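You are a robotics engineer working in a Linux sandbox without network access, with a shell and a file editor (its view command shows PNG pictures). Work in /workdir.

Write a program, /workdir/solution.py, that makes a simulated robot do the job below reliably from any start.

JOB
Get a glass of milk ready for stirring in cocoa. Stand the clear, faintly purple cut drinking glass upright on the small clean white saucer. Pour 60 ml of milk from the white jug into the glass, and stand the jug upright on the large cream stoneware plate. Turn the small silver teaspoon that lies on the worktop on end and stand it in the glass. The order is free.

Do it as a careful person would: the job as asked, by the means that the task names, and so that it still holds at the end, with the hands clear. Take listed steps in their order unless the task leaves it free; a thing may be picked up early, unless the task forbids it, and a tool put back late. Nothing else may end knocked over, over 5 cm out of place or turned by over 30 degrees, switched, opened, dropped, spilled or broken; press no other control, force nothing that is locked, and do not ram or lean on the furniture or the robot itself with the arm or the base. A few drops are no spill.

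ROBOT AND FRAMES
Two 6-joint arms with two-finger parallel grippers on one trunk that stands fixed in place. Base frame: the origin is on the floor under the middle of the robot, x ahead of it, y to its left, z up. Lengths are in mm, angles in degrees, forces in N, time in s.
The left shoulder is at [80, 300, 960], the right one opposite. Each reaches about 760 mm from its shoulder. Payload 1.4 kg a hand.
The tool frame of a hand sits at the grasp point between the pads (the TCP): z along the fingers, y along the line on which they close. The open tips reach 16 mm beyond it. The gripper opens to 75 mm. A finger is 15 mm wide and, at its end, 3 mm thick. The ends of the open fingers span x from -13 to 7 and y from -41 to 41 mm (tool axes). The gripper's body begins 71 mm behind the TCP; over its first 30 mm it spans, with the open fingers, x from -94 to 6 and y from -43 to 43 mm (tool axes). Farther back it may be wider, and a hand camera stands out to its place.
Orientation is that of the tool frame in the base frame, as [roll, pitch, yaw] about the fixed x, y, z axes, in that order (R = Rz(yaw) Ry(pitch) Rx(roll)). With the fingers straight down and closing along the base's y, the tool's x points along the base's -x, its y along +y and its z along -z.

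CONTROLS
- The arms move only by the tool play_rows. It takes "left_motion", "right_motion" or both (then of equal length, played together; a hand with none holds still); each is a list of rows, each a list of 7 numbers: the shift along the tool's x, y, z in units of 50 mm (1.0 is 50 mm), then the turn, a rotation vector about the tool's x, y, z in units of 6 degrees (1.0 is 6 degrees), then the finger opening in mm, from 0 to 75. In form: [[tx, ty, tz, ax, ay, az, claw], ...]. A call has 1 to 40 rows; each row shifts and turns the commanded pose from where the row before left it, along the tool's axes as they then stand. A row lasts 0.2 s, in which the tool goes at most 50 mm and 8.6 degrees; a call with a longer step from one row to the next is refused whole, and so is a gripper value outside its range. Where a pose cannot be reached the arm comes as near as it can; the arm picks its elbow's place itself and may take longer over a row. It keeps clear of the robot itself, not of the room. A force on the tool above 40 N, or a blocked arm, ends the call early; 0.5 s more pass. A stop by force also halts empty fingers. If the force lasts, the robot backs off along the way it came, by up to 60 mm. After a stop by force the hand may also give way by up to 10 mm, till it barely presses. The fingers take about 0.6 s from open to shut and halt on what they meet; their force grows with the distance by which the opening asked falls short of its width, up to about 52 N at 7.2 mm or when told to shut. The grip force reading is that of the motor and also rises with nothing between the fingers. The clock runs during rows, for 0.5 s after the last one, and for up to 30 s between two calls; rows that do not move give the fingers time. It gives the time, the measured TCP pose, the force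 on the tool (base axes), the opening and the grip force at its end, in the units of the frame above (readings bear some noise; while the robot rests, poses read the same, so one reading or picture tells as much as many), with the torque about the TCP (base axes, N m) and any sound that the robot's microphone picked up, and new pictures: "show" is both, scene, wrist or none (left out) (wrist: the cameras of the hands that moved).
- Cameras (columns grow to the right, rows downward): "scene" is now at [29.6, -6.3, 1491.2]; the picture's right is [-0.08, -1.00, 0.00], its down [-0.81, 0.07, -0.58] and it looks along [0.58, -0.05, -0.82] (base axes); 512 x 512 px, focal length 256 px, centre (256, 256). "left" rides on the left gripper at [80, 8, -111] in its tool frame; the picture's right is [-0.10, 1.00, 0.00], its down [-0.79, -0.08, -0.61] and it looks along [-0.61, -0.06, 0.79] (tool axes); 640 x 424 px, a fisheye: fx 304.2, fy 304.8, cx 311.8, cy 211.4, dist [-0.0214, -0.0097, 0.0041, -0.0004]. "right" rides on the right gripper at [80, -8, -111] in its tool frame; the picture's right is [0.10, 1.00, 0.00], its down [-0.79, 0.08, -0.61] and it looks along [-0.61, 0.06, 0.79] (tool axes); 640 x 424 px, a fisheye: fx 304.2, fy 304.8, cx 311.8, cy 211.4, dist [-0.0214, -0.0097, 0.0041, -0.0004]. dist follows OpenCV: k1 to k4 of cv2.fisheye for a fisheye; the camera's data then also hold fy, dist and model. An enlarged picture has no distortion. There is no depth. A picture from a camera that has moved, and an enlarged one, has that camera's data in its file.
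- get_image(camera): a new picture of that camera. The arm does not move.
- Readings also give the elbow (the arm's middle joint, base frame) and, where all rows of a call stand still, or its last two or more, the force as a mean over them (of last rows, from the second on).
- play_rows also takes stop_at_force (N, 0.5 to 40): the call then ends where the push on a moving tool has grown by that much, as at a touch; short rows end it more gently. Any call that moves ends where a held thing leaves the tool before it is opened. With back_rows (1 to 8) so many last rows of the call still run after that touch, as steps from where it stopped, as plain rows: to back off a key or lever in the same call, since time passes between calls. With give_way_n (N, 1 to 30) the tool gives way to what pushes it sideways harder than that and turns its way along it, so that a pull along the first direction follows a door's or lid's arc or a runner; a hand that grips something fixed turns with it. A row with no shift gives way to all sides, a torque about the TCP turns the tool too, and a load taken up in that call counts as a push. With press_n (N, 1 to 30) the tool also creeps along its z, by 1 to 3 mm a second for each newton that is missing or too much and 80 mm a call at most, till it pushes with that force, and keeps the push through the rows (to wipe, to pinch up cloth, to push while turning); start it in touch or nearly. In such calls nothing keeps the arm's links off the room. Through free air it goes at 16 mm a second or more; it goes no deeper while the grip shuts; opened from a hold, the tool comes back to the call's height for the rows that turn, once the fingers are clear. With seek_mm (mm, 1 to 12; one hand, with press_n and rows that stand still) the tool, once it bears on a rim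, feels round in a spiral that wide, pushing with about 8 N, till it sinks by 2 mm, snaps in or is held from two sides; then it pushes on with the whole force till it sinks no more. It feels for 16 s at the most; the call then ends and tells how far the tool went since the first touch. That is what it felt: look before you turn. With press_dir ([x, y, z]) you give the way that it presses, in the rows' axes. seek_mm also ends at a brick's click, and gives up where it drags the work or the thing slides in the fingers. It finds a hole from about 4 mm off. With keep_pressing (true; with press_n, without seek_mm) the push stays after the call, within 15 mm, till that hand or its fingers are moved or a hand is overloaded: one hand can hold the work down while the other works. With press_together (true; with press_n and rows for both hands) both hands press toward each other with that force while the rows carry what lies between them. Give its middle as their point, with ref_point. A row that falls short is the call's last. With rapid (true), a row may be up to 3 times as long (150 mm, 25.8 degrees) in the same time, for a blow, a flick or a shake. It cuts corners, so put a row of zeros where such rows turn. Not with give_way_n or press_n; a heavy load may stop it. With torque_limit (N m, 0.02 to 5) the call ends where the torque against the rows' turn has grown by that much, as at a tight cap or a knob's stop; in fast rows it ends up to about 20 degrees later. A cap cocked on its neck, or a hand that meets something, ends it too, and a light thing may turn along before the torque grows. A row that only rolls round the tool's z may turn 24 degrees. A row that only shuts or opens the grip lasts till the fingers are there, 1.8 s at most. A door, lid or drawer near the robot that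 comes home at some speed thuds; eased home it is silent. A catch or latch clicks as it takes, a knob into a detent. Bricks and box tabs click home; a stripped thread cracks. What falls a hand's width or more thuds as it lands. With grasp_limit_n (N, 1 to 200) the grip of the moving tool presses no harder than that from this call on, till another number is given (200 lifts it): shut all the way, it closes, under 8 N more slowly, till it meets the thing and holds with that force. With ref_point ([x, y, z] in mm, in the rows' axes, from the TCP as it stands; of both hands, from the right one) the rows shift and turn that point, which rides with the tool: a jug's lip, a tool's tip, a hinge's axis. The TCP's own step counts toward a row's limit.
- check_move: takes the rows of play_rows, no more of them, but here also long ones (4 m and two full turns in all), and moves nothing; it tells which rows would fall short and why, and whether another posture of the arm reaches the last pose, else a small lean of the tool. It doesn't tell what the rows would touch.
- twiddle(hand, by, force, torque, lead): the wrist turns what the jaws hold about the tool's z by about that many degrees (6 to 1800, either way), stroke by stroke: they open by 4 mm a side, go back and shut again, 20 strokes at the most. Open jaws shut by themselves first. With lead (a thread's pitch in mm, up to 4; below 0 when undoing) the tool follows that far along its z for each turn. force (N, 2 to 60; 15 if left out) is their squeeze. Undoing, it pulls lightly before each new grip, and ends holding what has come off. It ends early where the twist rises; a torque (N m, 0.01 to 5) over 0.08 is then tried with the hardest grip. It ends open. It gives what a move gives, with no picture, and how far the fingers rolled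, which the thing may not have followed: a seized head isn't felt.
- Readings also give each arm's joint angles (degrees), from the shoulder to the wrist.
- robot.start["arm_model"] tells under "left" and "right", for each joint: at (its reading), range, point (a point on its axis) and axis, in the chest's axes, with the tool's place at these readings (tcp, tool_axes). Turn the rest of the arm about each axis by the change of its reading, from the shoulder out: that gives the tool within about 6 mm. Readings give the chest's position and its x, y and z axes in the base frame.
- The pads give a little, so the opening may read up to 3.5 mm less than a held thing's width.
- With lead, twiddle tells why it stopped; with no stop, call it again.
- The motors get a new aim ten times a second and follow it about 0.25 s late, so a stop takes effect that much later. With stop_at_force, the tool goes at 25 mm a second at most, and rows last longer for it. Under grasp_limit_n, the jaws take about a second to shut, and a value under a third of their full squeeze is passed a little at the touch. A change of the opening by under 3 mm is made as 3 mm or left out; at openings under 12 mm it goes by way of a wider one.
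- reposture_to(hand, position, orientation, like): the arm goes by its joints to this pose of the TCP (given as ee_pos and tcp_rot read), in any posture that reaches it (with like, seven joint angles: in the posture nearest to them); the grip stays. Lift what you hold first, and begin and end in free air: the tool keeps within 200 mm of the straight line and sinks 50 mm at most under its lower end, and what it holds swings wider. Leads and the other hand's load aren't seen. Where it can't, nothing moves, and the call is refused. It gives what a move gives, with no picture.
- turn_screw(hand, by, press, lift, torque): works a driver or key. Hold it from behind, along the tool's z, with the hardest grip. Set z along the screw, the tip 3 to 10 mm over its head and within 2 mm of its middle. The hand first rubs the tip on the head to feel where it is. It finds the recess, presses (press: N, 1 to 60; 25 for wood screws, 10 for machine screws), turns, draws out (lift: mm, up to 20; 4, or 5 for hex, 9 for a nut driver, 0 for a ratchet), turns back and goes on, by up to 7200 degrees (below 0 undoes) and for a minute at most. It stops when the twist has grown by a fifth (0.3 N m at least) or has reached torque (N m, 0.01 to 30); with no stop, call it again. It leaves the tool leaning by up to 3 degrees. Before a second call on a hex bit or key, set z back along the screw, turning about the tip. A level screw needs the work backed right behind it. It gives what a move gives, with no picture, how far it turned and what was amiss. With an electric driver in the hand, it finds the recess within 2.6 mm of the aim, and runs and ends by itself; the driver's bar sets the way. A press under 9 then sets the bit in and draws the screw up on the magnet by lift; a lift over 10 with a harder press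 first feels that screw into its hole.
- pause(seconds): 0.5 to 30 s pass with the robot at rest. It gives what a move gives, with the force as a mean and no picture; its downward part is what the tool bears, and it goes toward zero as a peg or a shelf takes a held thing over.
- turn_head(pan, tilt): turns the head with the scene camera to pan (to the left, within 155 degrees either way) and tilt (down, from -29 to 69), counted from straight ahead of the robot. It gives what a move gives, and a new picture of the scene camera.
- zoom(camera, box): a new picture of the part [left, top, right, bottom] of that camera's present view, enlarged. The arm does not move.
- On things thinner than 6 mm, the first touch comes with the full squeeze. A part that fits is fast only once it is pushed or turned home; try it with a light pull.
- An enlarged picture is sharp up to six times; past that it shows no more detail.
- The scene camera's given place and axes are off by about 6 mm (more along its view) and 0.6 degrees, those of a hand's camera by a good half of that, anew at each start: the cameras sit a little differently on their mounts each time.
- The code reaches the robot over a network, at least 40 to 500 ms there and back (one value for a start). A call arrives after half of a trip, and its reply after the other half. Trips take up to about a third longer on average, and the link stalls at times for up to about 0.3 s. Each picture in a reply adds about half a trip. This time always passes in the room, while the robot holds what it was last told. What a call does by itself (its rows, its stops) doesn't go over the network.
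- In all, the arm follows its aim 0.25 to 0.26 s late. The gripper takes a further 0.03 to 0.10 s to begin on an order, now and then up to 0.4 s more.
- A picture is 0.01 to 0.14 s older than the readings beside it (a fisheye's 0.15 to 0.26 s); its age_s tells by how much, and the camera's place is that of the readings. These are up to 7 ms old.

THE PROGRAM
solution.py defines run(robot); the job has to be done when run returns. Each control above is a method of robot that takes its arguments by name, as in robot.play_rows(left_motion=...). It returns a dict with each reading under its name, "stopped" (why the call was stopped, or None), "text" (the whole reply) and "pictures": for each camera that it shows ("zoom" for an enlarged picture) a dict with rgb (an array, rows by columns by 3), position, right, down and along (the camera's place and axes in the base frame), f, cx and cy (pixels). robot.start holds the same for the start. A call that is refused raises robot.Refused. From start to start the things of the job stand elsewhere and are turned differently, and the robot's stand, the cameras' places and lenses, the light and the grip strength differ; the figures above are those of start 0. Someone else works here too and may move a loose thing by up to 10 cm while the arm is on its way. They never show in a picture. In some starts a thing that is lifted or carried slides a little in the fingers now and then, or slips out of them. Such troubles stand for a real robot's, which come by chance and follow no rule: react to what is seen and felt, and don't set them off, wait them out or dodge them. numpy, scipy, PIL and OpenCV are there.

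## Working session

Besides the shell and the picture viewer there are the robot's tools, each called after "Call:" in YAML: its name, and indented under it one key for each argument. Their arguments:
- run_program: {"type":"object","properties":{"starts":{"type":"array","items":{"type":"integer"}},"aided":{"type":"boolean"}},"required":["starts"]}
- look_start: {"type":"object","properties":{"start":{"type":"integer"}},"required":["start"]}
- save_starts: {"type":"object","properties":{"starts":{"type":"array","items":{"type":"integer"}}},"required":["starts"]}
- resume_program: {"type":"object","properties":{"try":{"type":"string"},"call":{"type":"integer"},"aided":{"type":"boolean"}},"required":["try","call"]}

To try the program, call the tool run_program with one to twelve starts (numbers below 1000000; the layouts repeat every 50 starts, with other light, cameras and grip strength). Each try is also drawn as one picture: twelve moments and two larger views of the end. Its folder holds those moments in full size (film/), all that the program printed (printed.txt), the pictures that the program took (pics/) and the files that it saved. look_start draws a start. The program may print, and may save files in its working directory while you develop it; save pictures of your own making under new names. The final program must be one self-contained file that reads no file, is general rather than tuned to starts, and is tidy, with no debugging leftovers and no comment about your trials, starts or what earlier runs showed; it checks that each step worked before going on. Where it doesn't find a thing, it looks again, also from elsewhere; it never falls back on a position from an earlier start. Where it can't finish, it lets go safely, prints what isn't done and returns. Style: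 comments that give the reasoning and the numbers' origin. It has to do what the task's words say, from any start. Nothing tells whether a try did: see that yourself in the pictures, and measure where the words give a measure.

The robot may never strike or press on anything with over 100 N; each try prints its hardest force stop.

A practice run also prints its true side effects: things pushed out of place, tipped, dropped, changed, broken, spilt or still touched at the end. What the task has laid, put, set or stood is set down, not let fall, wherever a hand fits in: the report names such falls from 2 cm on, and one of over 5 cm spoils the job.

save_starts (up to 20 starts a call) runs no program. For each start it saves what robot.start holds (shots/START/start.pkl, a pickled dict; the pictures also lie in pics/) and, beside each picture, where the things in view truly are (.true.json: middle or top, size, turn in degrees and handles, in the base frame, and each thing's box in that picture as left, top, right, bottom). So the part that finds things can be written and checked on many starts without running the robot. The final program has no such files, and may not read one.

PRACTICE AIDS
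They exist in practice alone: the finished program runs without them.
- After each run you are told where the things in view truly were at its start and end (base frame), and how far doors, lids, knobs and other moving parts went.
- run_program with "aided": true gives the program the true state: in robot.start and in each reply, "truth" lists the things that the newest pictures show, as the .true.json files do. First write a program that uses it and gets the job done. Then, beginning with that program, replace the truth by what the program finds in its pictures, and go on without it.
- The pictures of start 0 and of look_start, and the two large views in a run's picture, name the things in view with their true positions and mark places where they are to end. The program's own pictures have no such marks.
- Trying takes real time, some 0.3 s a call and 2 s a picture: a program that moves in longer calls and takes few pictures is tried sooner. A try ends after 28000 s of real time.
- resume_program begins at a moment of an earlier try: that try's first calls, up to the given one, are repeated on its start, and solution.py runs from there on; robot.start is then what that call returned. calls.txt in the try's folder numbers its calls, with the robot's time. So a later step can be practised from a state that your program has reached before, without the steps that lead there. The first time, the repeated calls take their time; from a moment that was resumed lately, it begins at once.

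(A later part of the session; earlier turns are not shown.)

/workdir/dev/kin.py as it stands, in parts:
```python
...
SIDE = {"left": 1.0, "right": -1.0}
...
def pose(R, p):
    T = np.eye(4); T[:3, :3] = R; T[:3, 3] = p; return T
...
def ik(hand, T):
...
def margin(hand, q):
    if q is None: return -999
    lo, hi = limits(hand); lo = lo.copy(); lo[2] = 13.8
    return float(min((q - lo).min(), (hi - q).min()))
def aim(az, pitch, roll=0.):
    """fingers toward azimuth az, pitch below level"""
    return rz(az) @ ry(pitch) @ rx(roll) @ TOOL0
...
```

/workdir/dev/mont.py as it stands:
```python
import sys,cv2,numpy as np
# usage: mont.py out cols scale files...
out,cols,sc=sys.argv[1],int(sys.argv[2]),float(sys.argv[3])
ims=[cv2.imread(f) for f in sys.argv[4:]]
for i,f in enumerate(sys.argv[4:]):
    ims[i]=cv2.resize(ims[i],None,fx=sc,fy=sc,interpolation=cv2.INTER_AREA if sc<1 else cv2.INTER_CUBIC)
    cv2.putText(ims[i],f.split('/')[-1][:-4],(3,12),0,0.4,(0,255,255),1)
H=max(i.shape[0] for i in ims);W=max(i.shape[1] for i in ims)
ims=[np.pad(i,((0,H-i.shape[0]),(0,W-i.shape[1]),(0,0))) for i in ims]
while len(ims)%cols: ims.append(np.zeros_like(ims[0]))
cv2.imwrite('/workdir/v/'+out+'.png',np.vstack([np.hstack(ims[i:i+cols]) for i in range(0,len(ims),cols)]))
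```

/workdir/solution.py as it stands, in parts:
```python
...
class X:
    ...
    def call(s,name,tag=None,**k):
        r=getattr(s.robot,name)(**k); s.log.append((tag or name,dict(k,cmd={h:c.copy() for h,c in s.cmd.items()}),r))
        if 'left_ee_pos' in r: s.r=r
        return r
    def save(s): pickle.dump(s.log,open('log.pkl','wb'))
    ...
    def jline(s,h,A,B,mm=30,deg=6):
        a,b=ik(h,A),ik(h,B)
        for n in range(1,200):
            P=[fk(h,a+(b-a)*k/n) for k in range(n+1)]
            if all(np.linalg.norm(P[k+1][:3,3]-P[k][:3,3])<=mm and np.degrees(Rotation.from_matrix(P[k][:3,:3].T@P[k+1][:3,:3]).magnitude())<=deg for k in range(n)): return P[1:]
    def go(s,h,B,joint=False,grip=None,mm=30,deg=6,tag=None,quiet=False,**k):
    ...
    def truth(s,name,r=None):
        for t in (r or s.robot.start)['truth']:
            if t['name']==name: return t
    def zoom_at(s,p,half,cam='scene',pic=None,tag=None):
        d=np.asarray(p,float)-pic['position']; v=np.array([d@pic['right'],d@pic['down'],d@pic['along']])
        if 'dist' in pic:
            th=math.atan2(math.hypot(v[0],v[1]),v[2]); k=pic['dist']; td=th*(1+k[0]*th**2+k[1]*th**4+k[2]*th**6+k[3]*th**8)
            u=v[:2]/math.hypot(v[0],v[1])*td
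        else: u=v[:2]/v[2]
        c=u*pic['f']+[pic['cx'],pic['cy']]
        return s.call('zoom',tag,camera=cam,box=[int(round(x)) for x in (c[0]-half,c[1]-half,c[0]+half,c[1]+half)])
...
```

View /workdir/v/a.png

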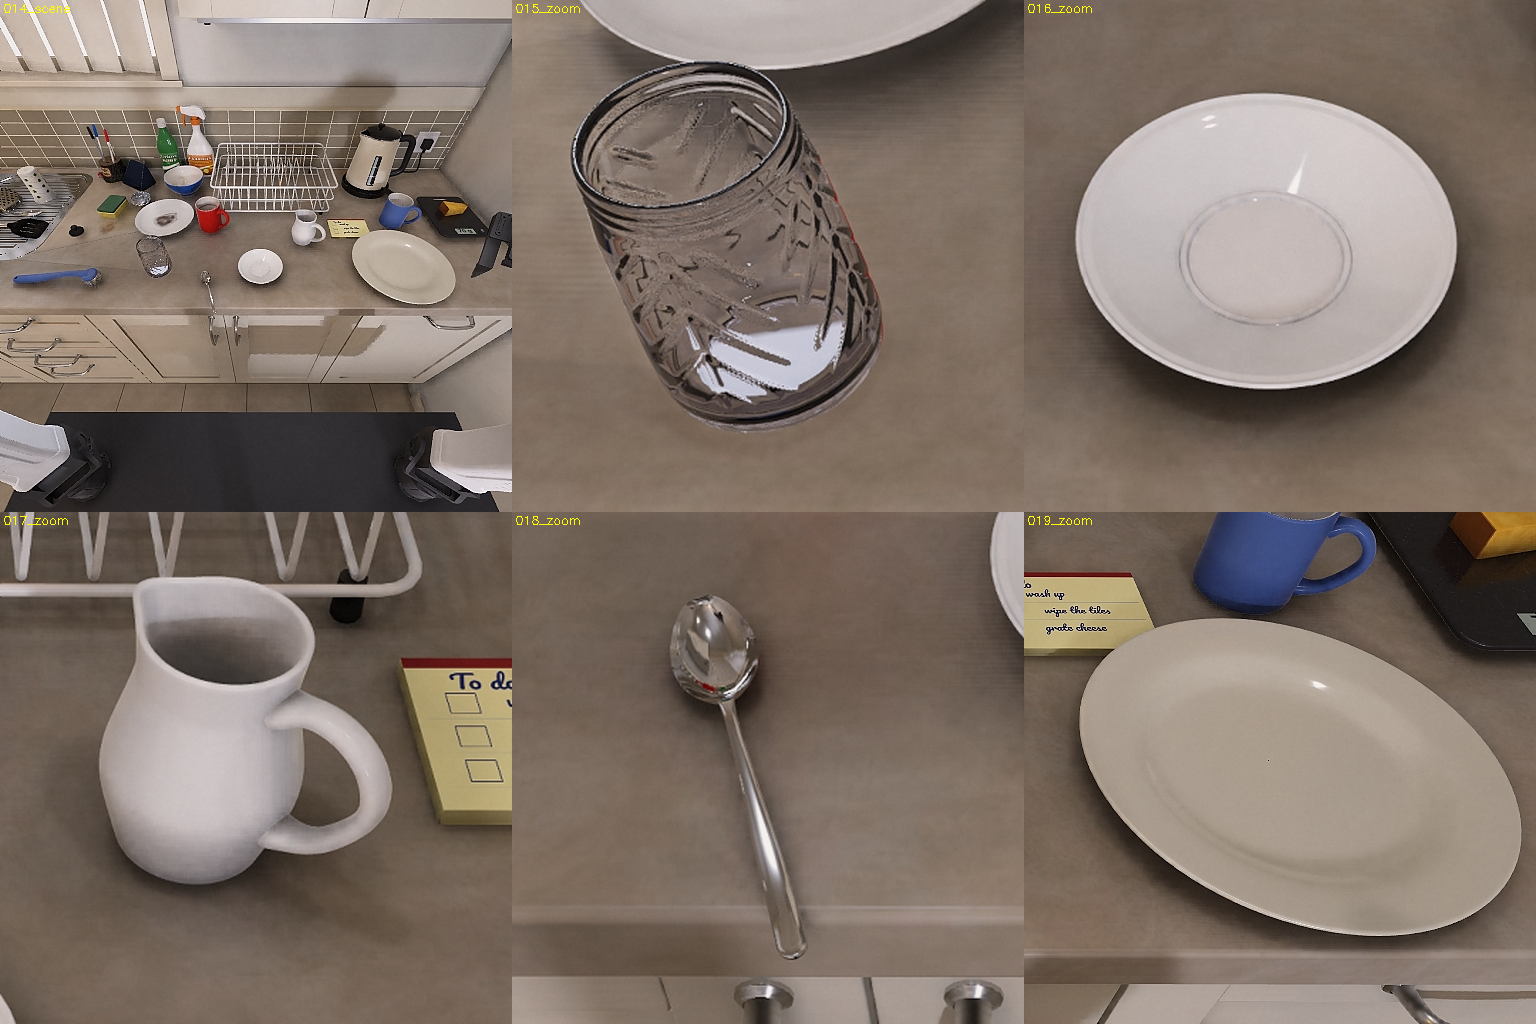

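```bash
cd /workdir/dev; cat > e2.py <<'E'
def run(robot):
    x=X(robot)
    try:
        for h in SIDE:
            x.go(h,pose(aim(0,70),x.cmd[h][:3,3]+[-20,0,180]))
        pic=x.call('turn_head',pan=0,tilt=48)['pictures']['scene']
        g=np.array(x.truth('drinking glass')['centre']); j=np.array(x.truth('milk jug')['centre'])
        x.go('left',pose(aim(0,37),g+[-90,0,100]),joint=True)
        for dz in (55,10):
            r=x.go('left',pose(aim(0,37),g+[-80,0,dz]),show='wrist')
            x.zoom_at(g,110,'left',r['pictures']['left'],tag='glass_side')
        x.go('left',pose(aim(0,37),g+[-90,0,150]))
        x.go('right',pose(aim(20,37),j+[-100,-30,100]),joint=True)
        for dz in (50,10):
            r=x.go('right',pose(aim(20,37),j+[-100,-30,dz]),show='wrist')
            x.zoom_at(j,110,'right',r['pictures']['right'],tag='jug_side')
        x.go('right',pose(aim(20,37),j+[-100,-30,150]))
        r=x.go('right',pose(aim(20,65),j+[-30,-10,130]),show='wrist')
        x.go('right',pose(aim(20,37),j+[-200,-50,200]))
        # gripper from the side
        x.go('left',pose(aim(-75,20,-75),[430,60,1130]),joint=True)
        x.zoom_at([420,120,1140],75,pic=pic,tag='hand_side')
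        x.go('left',pose(aim(-75,20,0),[430,60,1130]),joint=True)
        x.zoom_at([420,120,1140],75,pic=pic,tag='hand_top')
        x.go('left',pose(aim(-75,20,-75),[430,60,1130]),joint=True,grip=0)
        x.go('left',pose(aim(-75,20,15),[430,60,1130]),joint=True,show='wrist')
        x.zoom_at([420,120,1140],75,pic=pic,tag='hand_top')
    finally: x.save()
E
cat kin.py xlib.py e2.py > ../solution.py
```

```text
(no output)
```

Call:
run_program:
  starts: [23]
  aided: true

```text
start 23: the program ran to its end; ended at 34 s after 23 calls; force stops 0; side effects: none; picture: runs/004_start23/film.png
truly, at the start (base frame, mm): drinking glass middle [562.0, 268.0, 955.0], turned 18.0 degrees; saucer middle [615.0, 44.0, 910.0], turned -73.0 degrees; milk jug middle [570.0, -108.0, 950.0], turned -90.0 degrees; large stoneware plate middle [530.0, -330.0, 912.0], turned -90.0 degrees; teaspoon middle [440.0, 331.0, 907.0], turned 50.0 degrees; purple glass top [562.0, 268.0, 908.0], turned 18.0 degrees; dish brush middle [480.0, 650.0, 920.0], turned -90.0 degrees; notepad middle [697.0, -220.0, 904.0], turned -90.0 degrees; left crockery cupboard door middle [427.0, 393.0, 506.0], turned to 0.0 degrees (shut 0.0, open 108.0); mug middle [705.0, 232.0, 947.0], turned -115.0 degrees; mug middle [725.0, -390.0, 947.0], turned -120.0 degrees; side plate middle [742.0, 410.0, 910.0], turned -90.0 degrees
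truly, at the end (base frame, mm): drinking glass middle [562.0, 268.0, 955.0], turned 18.0 degrees; saucer middle [615.0, 44.0, 910.0], turned -73.0 degrees; milk jug middle [570.0, -108.0, 950.0], turned -90.0 degrees; large stoneware plate middle [530.0, -330.0, 912.0], turned -90.0 degrees; teaspoon middle [440.0, 331.0, 907.0], turned 50.0 degrees; purple glass top [562.0, 268.0, 908.0], turned 18.0 degrees; mug middle [705.0, 232.0, 947.0], turned -115.0 degrees; notepad middle [697.0, -220.0, 904.0], turned -90.0 degrees
truly, parts that move: left crockery cupboard door turns from 0 (shut) to 108 (open) degrees: 0 at the start, 0 to 0 on the way, 0 at the end
 left t=2.0 pos [ 286.3  298.9 1064.2] err [-0.2  0.  -1.1] dq [-0.   0.3 -0.   0.2 -0.1  0.2] F [-1.7, -0.1, -3.9] w 75.0 0.0 
 right t=4.0 pos [ 286.8 -300.4 1062. ] err [ 0.9 -0.3 -2.6] dq [-0.3  0.4  0.3 -0.2  0.3 -0.2] F [-2.5, -0.4, -4.4] w 75.0 0.1 
 left t=7.5 pos [ 472.   269.1 1060.1] err [0.  1.1 5.1] dq [ 0.5 -0.3 -0.7  0.7 -0.8  0.4] F [-2.7, 0.7, -0.7] w 75.0 0.1 
 left t=8.5 pos [ 481.3  267.9 1015.5] err [-0.7 -0.1  5.5] dq [ 0.2 -0.6 -0.6  0.7 -0.6  0.2] F [-0.1, 0.3, 3.3] w 75.0 0.1 
 left t=9.8 pos [481.4 267.9 969.7] err [-0.6 -0.1  4.7] dq [ 0.2 -0.6 -0.3  0.6 -0.6  0.2] F [-0.7, 0.7, 2.2] w 75.0 0.0 
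 left t=11.7 pos [ 471.3  268.8 1104.6] err [-0.7  0.8 -0.4] dq [ 0.2 -0.2  0.2  0.  -0.4  0.1] F [-4.2, 0.1, -3.8] w 75.0 0.1 
 right t=14.3 pos [ 470.2 -140.7 1053.9] err [ 0.2 -2.7  3.9] dq [-0.5 -0.4 -0.2  0.2  0.3 -0.1] F [2.5, -0.2, 3.0] w 75.0 0.0 
 right t=15.4 pos [ 470.8 -139.6 1004.9] err [ 0.8 -1.6  4.9] dq [-0.4 -0.4 -0.5  0.4  0.3 -0. ] F [2.6, 0.2, 2.2] w 75.0 0.1 
 right t=16.7 pos [ 470.5 -139.3  965.8] err [ 0.5 -1.3  5.8] dq [-0.3 -0.6 -0.4  0.6  0.3 -0. ] F [0.2, 0.2, 3.2] w 75.0 0.1 
 right t=18.6 pos [ 470.3 -138.8 1102.3] err [ 0.3 -0.8  2.3] dq [-0.3 -0.4  0.2 -0.4  0.4 -0.1] F [-5.5, -2.6, -5.3] w 75.0 0.0 
UNREACHABLE right [ 540. -118. 1080.] None
 right t=20.0 pos [ 373.3 -157.6 1149.6] err [ 3.3  0.4 -0.4] dq [-0.5  0.4 -0.2 -0.4  0.6 -0.2] F [2.5, -1.3, 1.6] w 75.0 0.1 
 left t=23.2 pos [ 429.6   61.5 1129.3] err [-0.4  1.5 -0.7] dq [ 0.1 -0.2  0.1  0.4  0.3  0.4] F [-6.5, 0.2, -4.5] w 75.0 0.1 
 left t=26.6 pos [ 432.2   59.2 1127.6] err [ 2.2 -0.8 -2.4] dq [ 0.1  0.6 -0.2 -0.1 -0.1 -0.4] F [6.0, -0.3, 3.7] w 75.0 0.1 
 left t=30.1 pos [ 428.4   59.9 1129.8] err [-1.6 -0.1 -0.2] dq [-0.2 -0.3  0.2  0.2  0.3  0.3] F [-2.9, -0.5, -0.5] w 0.0 42.8 
 left t=34.0 pos [ 432.5   59.3 1128.3] err [ 2.5 -0.7 -1.7] dq [ 0.1  0.8 -0.5  0.  -0.4 -0.2] F [7.8, 0.7, 3.6] w 0.0 42.8
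```

```bash
cd /workdir/runs/004_start23/pics; ls *.png | tr '\n' ' '; python3 /workdir/dev/mont.py a 3 0.9 $(ls *.png | grep -v ^000 | grep -v scene | head -8) $(ls *_left.png | tail -1); python3 /workdir/dev/mont.py b 3 1 $(ls *zoom.png | tail -3)
```

```text
000_left.png 000_right.png 000_scene.png 003_scene.png 005_left.png 006_zoom.png 007_left.png 008_zoom.png 012_right.png 013_zoom.png 014_right.png 015_zoom.png 021_zoom.png 023_zoom.png 026_left.png 027_zoom.png 
```

View /workdir/v/a.png

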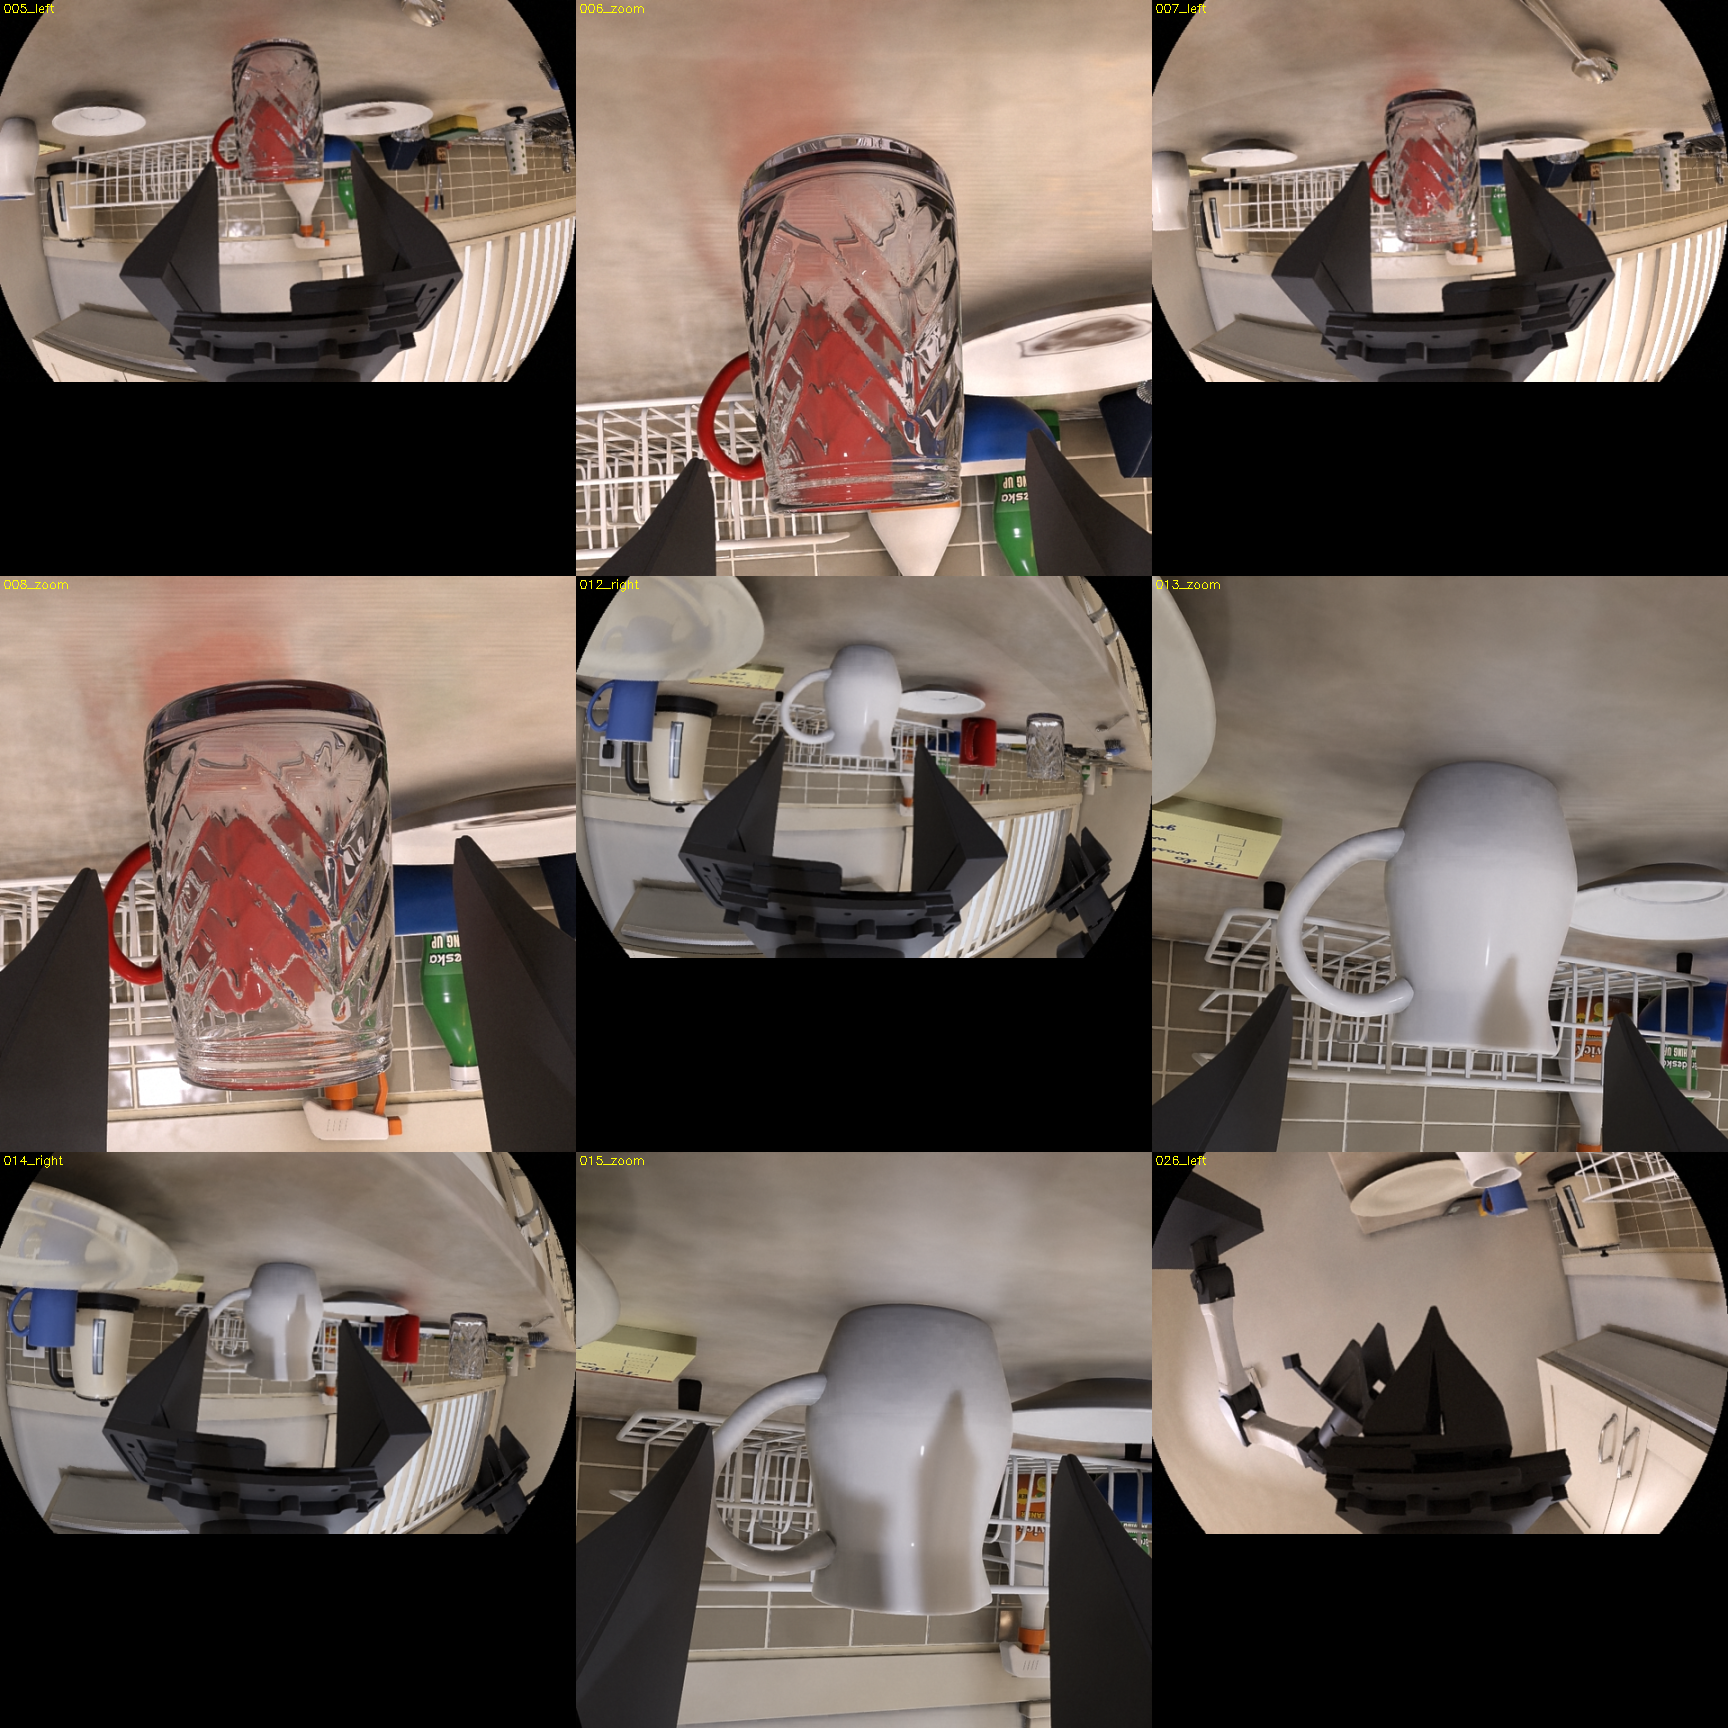

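View /workdir/v/b.png

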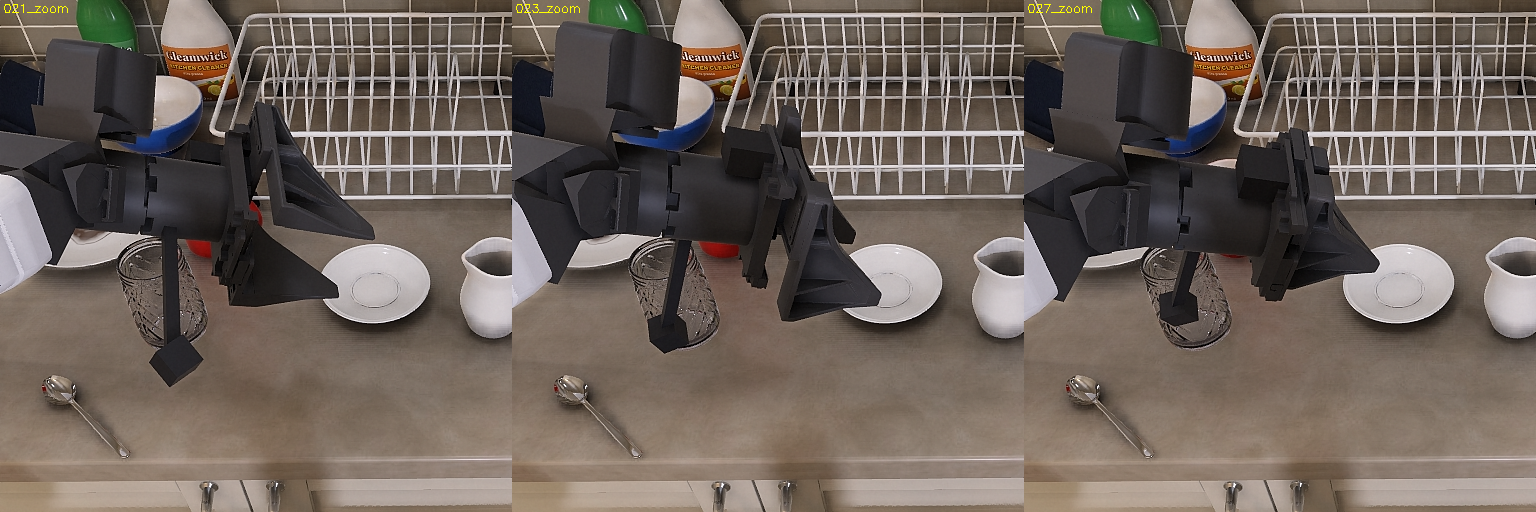

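```bash
cd /workdir/runs/004_start23; python3 -c "
import pickle
L=pickle.load(open('log.pkl','rb'))
for i,(t,k,r) in enumerate(L):
    print(i,t,list(r.get('pictures',{}).keys()),[(x['name'][:6],x.get('box')) for x in r.get('truth',[])][:4])
print(L[5][2]['text']); print(L[6][2]['text']); print({k:v for k,v in L[6][2]['pictures']['zoom'].items() if k!='rgb'}); print({k:v for k,v in L[5][2]['pictures']['left'].items() if k!='rgb'}); print(L[6][1]['box'])
"; cat pics/006_zoom.json; cat ../../shots/23/pics/000_left.true.json | head -c 1200
```

```text
0 start ['scene', 'right', 'left'] [('drinki', None), ('saucer', None), ('milk j', None), ('large ', None)]
1 play_rows [] [('drinki', None), ('saucer', None), ('milk j', None), ('large ', None)]
2 play_rows [] [('drinki', None), ('saucer', None), ('milk j', None), ('large ', None)]
3 turn_head ['scene'] [('drinki', None), ('saucer', None), ('milk j', None), ('large ', None)]
4 play_rows [] [('drinki', None), ('saucer', None), ('milk j', None), ('large ', None)]
5 play_rows ['left'] [('drinki', None), ('saucer', None), ('milk j', None), ('large ', None)]
6 glass_side ['zoom'] [('drinki', None), ('saucer', None), ('milk j', None), ('large ', None)]
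7 play_rows ['left'] [('drinki', None), ('saucer', None), ('milk j', None), ('large ', None)]
8 glass_side ['zoom'] [('drinki', None), ('saucer', None), ('milk j', None), ('large ', None)]
9 play_rows [] [('drinki', None), ('saucer', None), ('milk j', None), ('large ', None)]
10 play_rows [] [('drinki', None), ('saucer', None), ('milk j', None), ('large ', None)]
11 play_rows ['right'] [('drinki', None), ('saucer', None), ('milk j', None), ('large ', None)]
12 jug_side ['zoom'] [('drinki', None), ('saucer', None), ('milk j', None), ('large ', None)]
13 play_rows ['right'] [('drinki', None), ('saucer', None), ('milk j', None), ('large ', None)]
14 jug_side ['zoom'] [('drinki', None), ('saucer', None), ('milk j', None), ('large ', None)]
15 play_rows [] [('drinki', None), ('saucer', None), ('milk j', None), ('large ', None)]
16 play_rows [] [('drinki', None), ('saucer', None), ('milk j', None), ('large ', None)]
17 play_rows [] [('drinki', None), ('saucer', None), ('milk j', None), ('large ', None)]
18 hand_side ['zoom'] [('drinki', None), ('saucer', None), ('milk j', None), ('large ', None)]
19 play_rows [] [('drinki', None), ('saucer', None), ('milk j', None), ('large ', None)]
20 hand_top ['zoom'] [('drinki', None), ('saucer', None), ('milk j', None), ('large ', None)]
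21 play_rows [] [('drinki', None), ('saucer', None), ('milk j', None), ('large ', None)]
22 play_rows ['left'] [('drinki', None), ('saucer', None), ('milk j', None), ('large ', None)]
23 hand_top ['zoom'] [('drinki', None), ('saucer', None), ('milk j', None), ('large ', None)]
t: 8.5
left_ee_pos: [481.3, 267.9, 1015.5]
left_tcp_rot: [-179.6, 53.3, 179.9]
left_contact_force: [-0.1, 0.3, 3.3]
left_torque: [0.04, 0.11, -0.02]
left_grip_width: 75.0
left_gripper_force: 0.1
left_joint angles: [5.6, -3.1, 0.0, 113.4, 16.4, 94.0, 3.3]
left_elbow: [66.2, 299.1, 1223.9]
right_ee_pos: [286.5, -300.8, 1062.4]
right_tcp_rot: [179.8, 19.5, 179.9]
right_contact_force: [-0.7, -1.1, -0.9]
right_torque: [0.0, -0.01, -0.05]
right_grip_width: 75.0
right_gripper_force: 0.0
right_joint angles: [-0.4, -15.0, 0.0, 98.2, 77.3, 89.7, -0.3]
right_elbow: [12.0, -300.0, 1214.9]
left joints allow a turn about the tool's z of: [120.0, -110.0]
chest position: [-0.1, 0.1, 960.1]
chest axes: [[1.0, 0.0, 0.0], [0.0, 1.0, 0.0], [0.0, 0.0, 1.0]]
head pan, tilt: [0.1, 48.0]
2.29 times; it has an f, cx and cy of its own
{'position': array([ 344.2,  276.2, 1017.4]), 'right': array([0.0648, 0.9952, 0.0741]), 'down': array([-0.0201, -0.0729,  0.9971]), 'along': array([ 0.9977, -0.0662,  0.0153]), 'f': 697.7, 'cx': 316.0, 'cy': 585.0, 'age_s': 0.21}
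{'position': array([ 344.3,  276.3, 1017.4]), 'right': array([0.0647, 0.9952, 0.074 ]), 'down': array([-0.0203, -0.0728,  0.9971]), 'along': array([ 0.9977, -0.0661,  0.0155]), 'f': 304.2, 'cx': 311.8, 'cy': 211.4, 'fy': 304.8, 'dist': array([-0.0214, -0.0097,  0.0041, -0.0004]), 'model': 'fisheye', 'age_s': 0.209}
[203, 12, 423, 232]
{"position": [344.2, 276.2, 1017.4], "right": [0.0648, 0.9952, 0.0741], "down": [-0.0201, -0.0729, 0.9971], "along": [0.9977, -0.0662, 0.0153], "f": 697.7, "cx": 316.0, "cy": 585.0, "age_s": 0.21}{"time_s": 0.0, "things": [{"name": "drinking glass", "centre": [562.0, 268.0, 955.0], "size": [74.0, 74.0, 110.0], "yaw": 18.0, "tilt": 0, "foot_top_z": [900.0, 1010.0]}, {"name": "saucer", "centre": [615.0, 44.0, 910.0], "size": [130.0, 128.0, 20.0], "yaw": -73.0, "tilt": 0, "foot_top_z": [900.0, 920.0], "box": [97, 385, 191, 434]}, {"name": "milk jug", "centre": [570.0, -108.0, 950.0], "size": [115.0, 75.0, 100.0], "yaw": -90.0, "tilt": 0, "foot_top_z": [900.0, 1000.0], "handles": [[570.0, -161.0, 964.0]], "box": [5, 339, 116, 463]}, {"name": "large stoneware plate", "centre": [530.0, -330.0, 912.0], "size": [279.0, 279.0, 24.0], "yaw": -90.0, "tilt": 0, "foot_top_z": [900.0, 924.0], "box": [-5, 333, 43, 391]}, {"name": "teaspoon", "centre": [440.0, 331.0, 907.0], "size": [140.0, 29.0, 14.0], "yaw": 50.0, "tilt": 0, "foot_top_z": [900.0, 914.0], "handles": [[428.0, 316.0, 907.0]], "box": [288, 333, 325, 347]}, {"name": "purple glass", "top": [562.0, 268.0, 908.0], "size": [51.0, 51.0], "yaw": 18.0}, {"name": "dish brush", "centre": [480.0, 650.0, 920.0], "size": [250.0, 50.0, 39.0], "yaw": -90.0, "tilt": 0, "foot_top_z": [900.0, 939.0], "handles": [[479.0, 715.0, 913.0]], "box":
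```

```bash
cd /workdir/dev; cat > e3.py <<'E'
def run(robot):
    x=X(robot); rng=np.random.default_rng(1)
    try:
        for h in SIDE:
            x.go(h,pose(aim(0,65),x.cmd[h][:3,3]+[-20,0,220]),quiet=True)
        x.go('right',pose(aim(-30,55),[330,-470,1120]),joint=True,quiet=True)
        x.go('left',pose(aim(45,55),[330,560,1120]),joint=True,quiet=True)
        pic=x.call('turn_head',pan=0,tilt=48)['pictures']['scene']
        for b in ([120,100,280,260],[240,100,400,260],[330,110,490,270],[110,180,270,340],[230,180,390,340]):
            x.call('zoom',camera='scene',box=b)
        for h in SIDE:
            s=SIDE[h]; n=0
            while n<30:
                p=np.array([rng.uniform(330,600),s*rng.uniform(-50,380),rng.uniform(1085,1130)])
                az=math.degrees(math.atan2(100-p[1],950-p[0]))+rng.uniform(-30,30)
                T=pose(aim(az,rng.uniform(35,75),rng.uniform(-100,100) if n%2 else rng.uniform(-20,20)),p)
                if margin(h,ik(h,T))<5: continue
                if min(P[2,3] for P in x.jline(h,x.cmd[h],T))<1070: continue
                x.go(h,T,joint=True,mm=45,deg=8,quiet=True); x.call('get_image',camera=h); n+=1
            x.go(h,pose(aim(s*35,55),[330,s*500,1120]),joint=True,quiet=True)
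    finally: x.save()
E
cat kin.py xlib.py e3.py > ../solution.py
```

```text
(no output)
```

Call:
run_program:
  starts: [23,13]
  aided: true

```text
start 23: the program ran to its end; ended at 169 s after 132 calls; force stops 0; side effects: none; picture: runs/005_start23/film.png
truly, at the start (base frame, mm): drinking glass middle [562.0, 268.0, 955.0], turned 18.0 degrees; saucer middle [615.0, 44.0, 910.0], turned -73.0 degrees; milk jug middle [570.0, -108.0, 950.0], turned -90.0 degrees; large stoneware plate middle [530.0, -330.0, 912.0], turned -90.0 degrees; teaspoon middle [440.0, 331.0, 907.0], turned 50.0 degrees; purple glass top [562.0, 268.0, 908.0], turned 18.0 degrees; dish brush middle [480.0, 650.0, 920.0], turned -90.0 degrees; notepad middle [697.0, -220.0, 904.0], turned -90.0 degrees; left crockery cupboard door middle [427.0, 393.0, 506.0], turned to 0.0 degrees (shut 0.0, open 108.0); mug middle [705.0, 232.0, 947.0], turned -115.0 degrees; mug middle [725.0, -390.0, 947.0], turned -120.0 degrees; side plate middle [742.0, 410.0, 910.0], turned -90.0 degrees
truly, at the end (base frame, mm): drinking glass middle [562.0, 268.0, 955.0], turned 18.0 degrees; saucer middle [615.0, 44.0, 910.0], turned -73.0 degrees; milk jug middle [570.0, -108.0, 950.0], turned -90.0 degrees; large stoneware plate middle [530.0, -330.0, 912.0], turned -90.0 degrees; teaspoon middle [440.0, 331.0, 907.0], turned 50.0 degrees; purple glass top [562.0, 268.0, 908.0], turned 18.0 degrees; dish brush middle [480.0, 650.0, 920.0], turned -90.0 degrees
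truly, parts that move: left crockery cupboard door turns from 0 (shut) to 108 (open) degrees: 0 at the start, 0 to 0 on the way, 0 at the end; kitchen scale tare button slides from 0 (shut) to 2 (open) mm: -0 at the start, -0 to -0 on the way, -0 at the end; kettle switch turns from 0 (shut) to 14 (open) degrees: 0 at the start, 0 to 0 on the way, 0 at the end; kettle lid turns from 0 (shut) to 82 (open) degrees: -0 at the start, -0 to -0 on the way, -0 at the end

start 13: the program ran to its end; ended at 166 s after 132 calls; force stops 0; side effects: none; picture: runs/005_start13/film.png
truly, at the start (base frame, mm): drinking glass middle [572.0, 218.0, 955.0], turned -160.0 degrees; saucer middle [580.0, 80.0, 910.0], turned -90.0 degrees; milk jug middle [528.0, -78.0, 950.0], turned -57.0 degrees; large stoneware plate middle [530.0, -330.0, 912.0], turned -90.0 degrees; teaspoon middle [493.0, 265.0, 907.0], turned 93.0 degrees; purple glass top [572.0, 218.0, 908.0], turned -160.0 degrees; dish brush middle [480.0, 650.0, 920.0], turned -90.0 degrees; notepad middle [697.0, -220.0, 904.0], turned -90.0 degrees; left crockery cupboard door middle [427.0, 393.0, 506.0], turned to 0.0 degrees (shut 0.0, open 108.0); mug middle [705.0, 232.0, 947.0], turned -115.0 degrees; mug middle [725.0, -390.0, 947.0], turned -120.0 degrees
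truly, at the end (base frame, mm): drinking glass middle [572.0, 218.0, 955.0], turned -160.0 degrees; saucer middle [580.0, 80.0, 910.0], turned -90.0 degrees; milk jug middle [528.0, -78.0, 950.0], turned -57.0 degrees; large stoneware plate middle [530.0, -330.0, 912.0], turned -90.0 degrees; teaspoon middle [493.0, 265.0, 907.0], turned 93.0 degrees; purple glass top [572.0, 218.0, 908.0], turned -160.0 degrees; dish brush middle [480.0, 650.0, 920.0], turned -90.0 degrees; mug middle [725.0, -390.0, 947.0], turned -120.0 degrees
truly, parts that move: left crockery cupboard door turns from 0 (shut) to 108 (open) degrees: 0 at the start, 0 to 0 on the way, 0 at the end; kitchen scale tare button slides from 0 (shut) to 2 (open) mm: -0 at the start, -0 to -0 on the way, -0 at the end; kettle switch turns from 0 (shut) to 14 (open) degrees: 0 at the start, 0 to 0 on the way, 0 at the end; kettle lid turns from 0 (shut) to 82 (open) degrees: -0 at the start, -0 to -0 on the way, -0 at the end
```

```bash
ls /workdir/runs
```

```text
003_start0
004_start23
005_start13
005_start23
```

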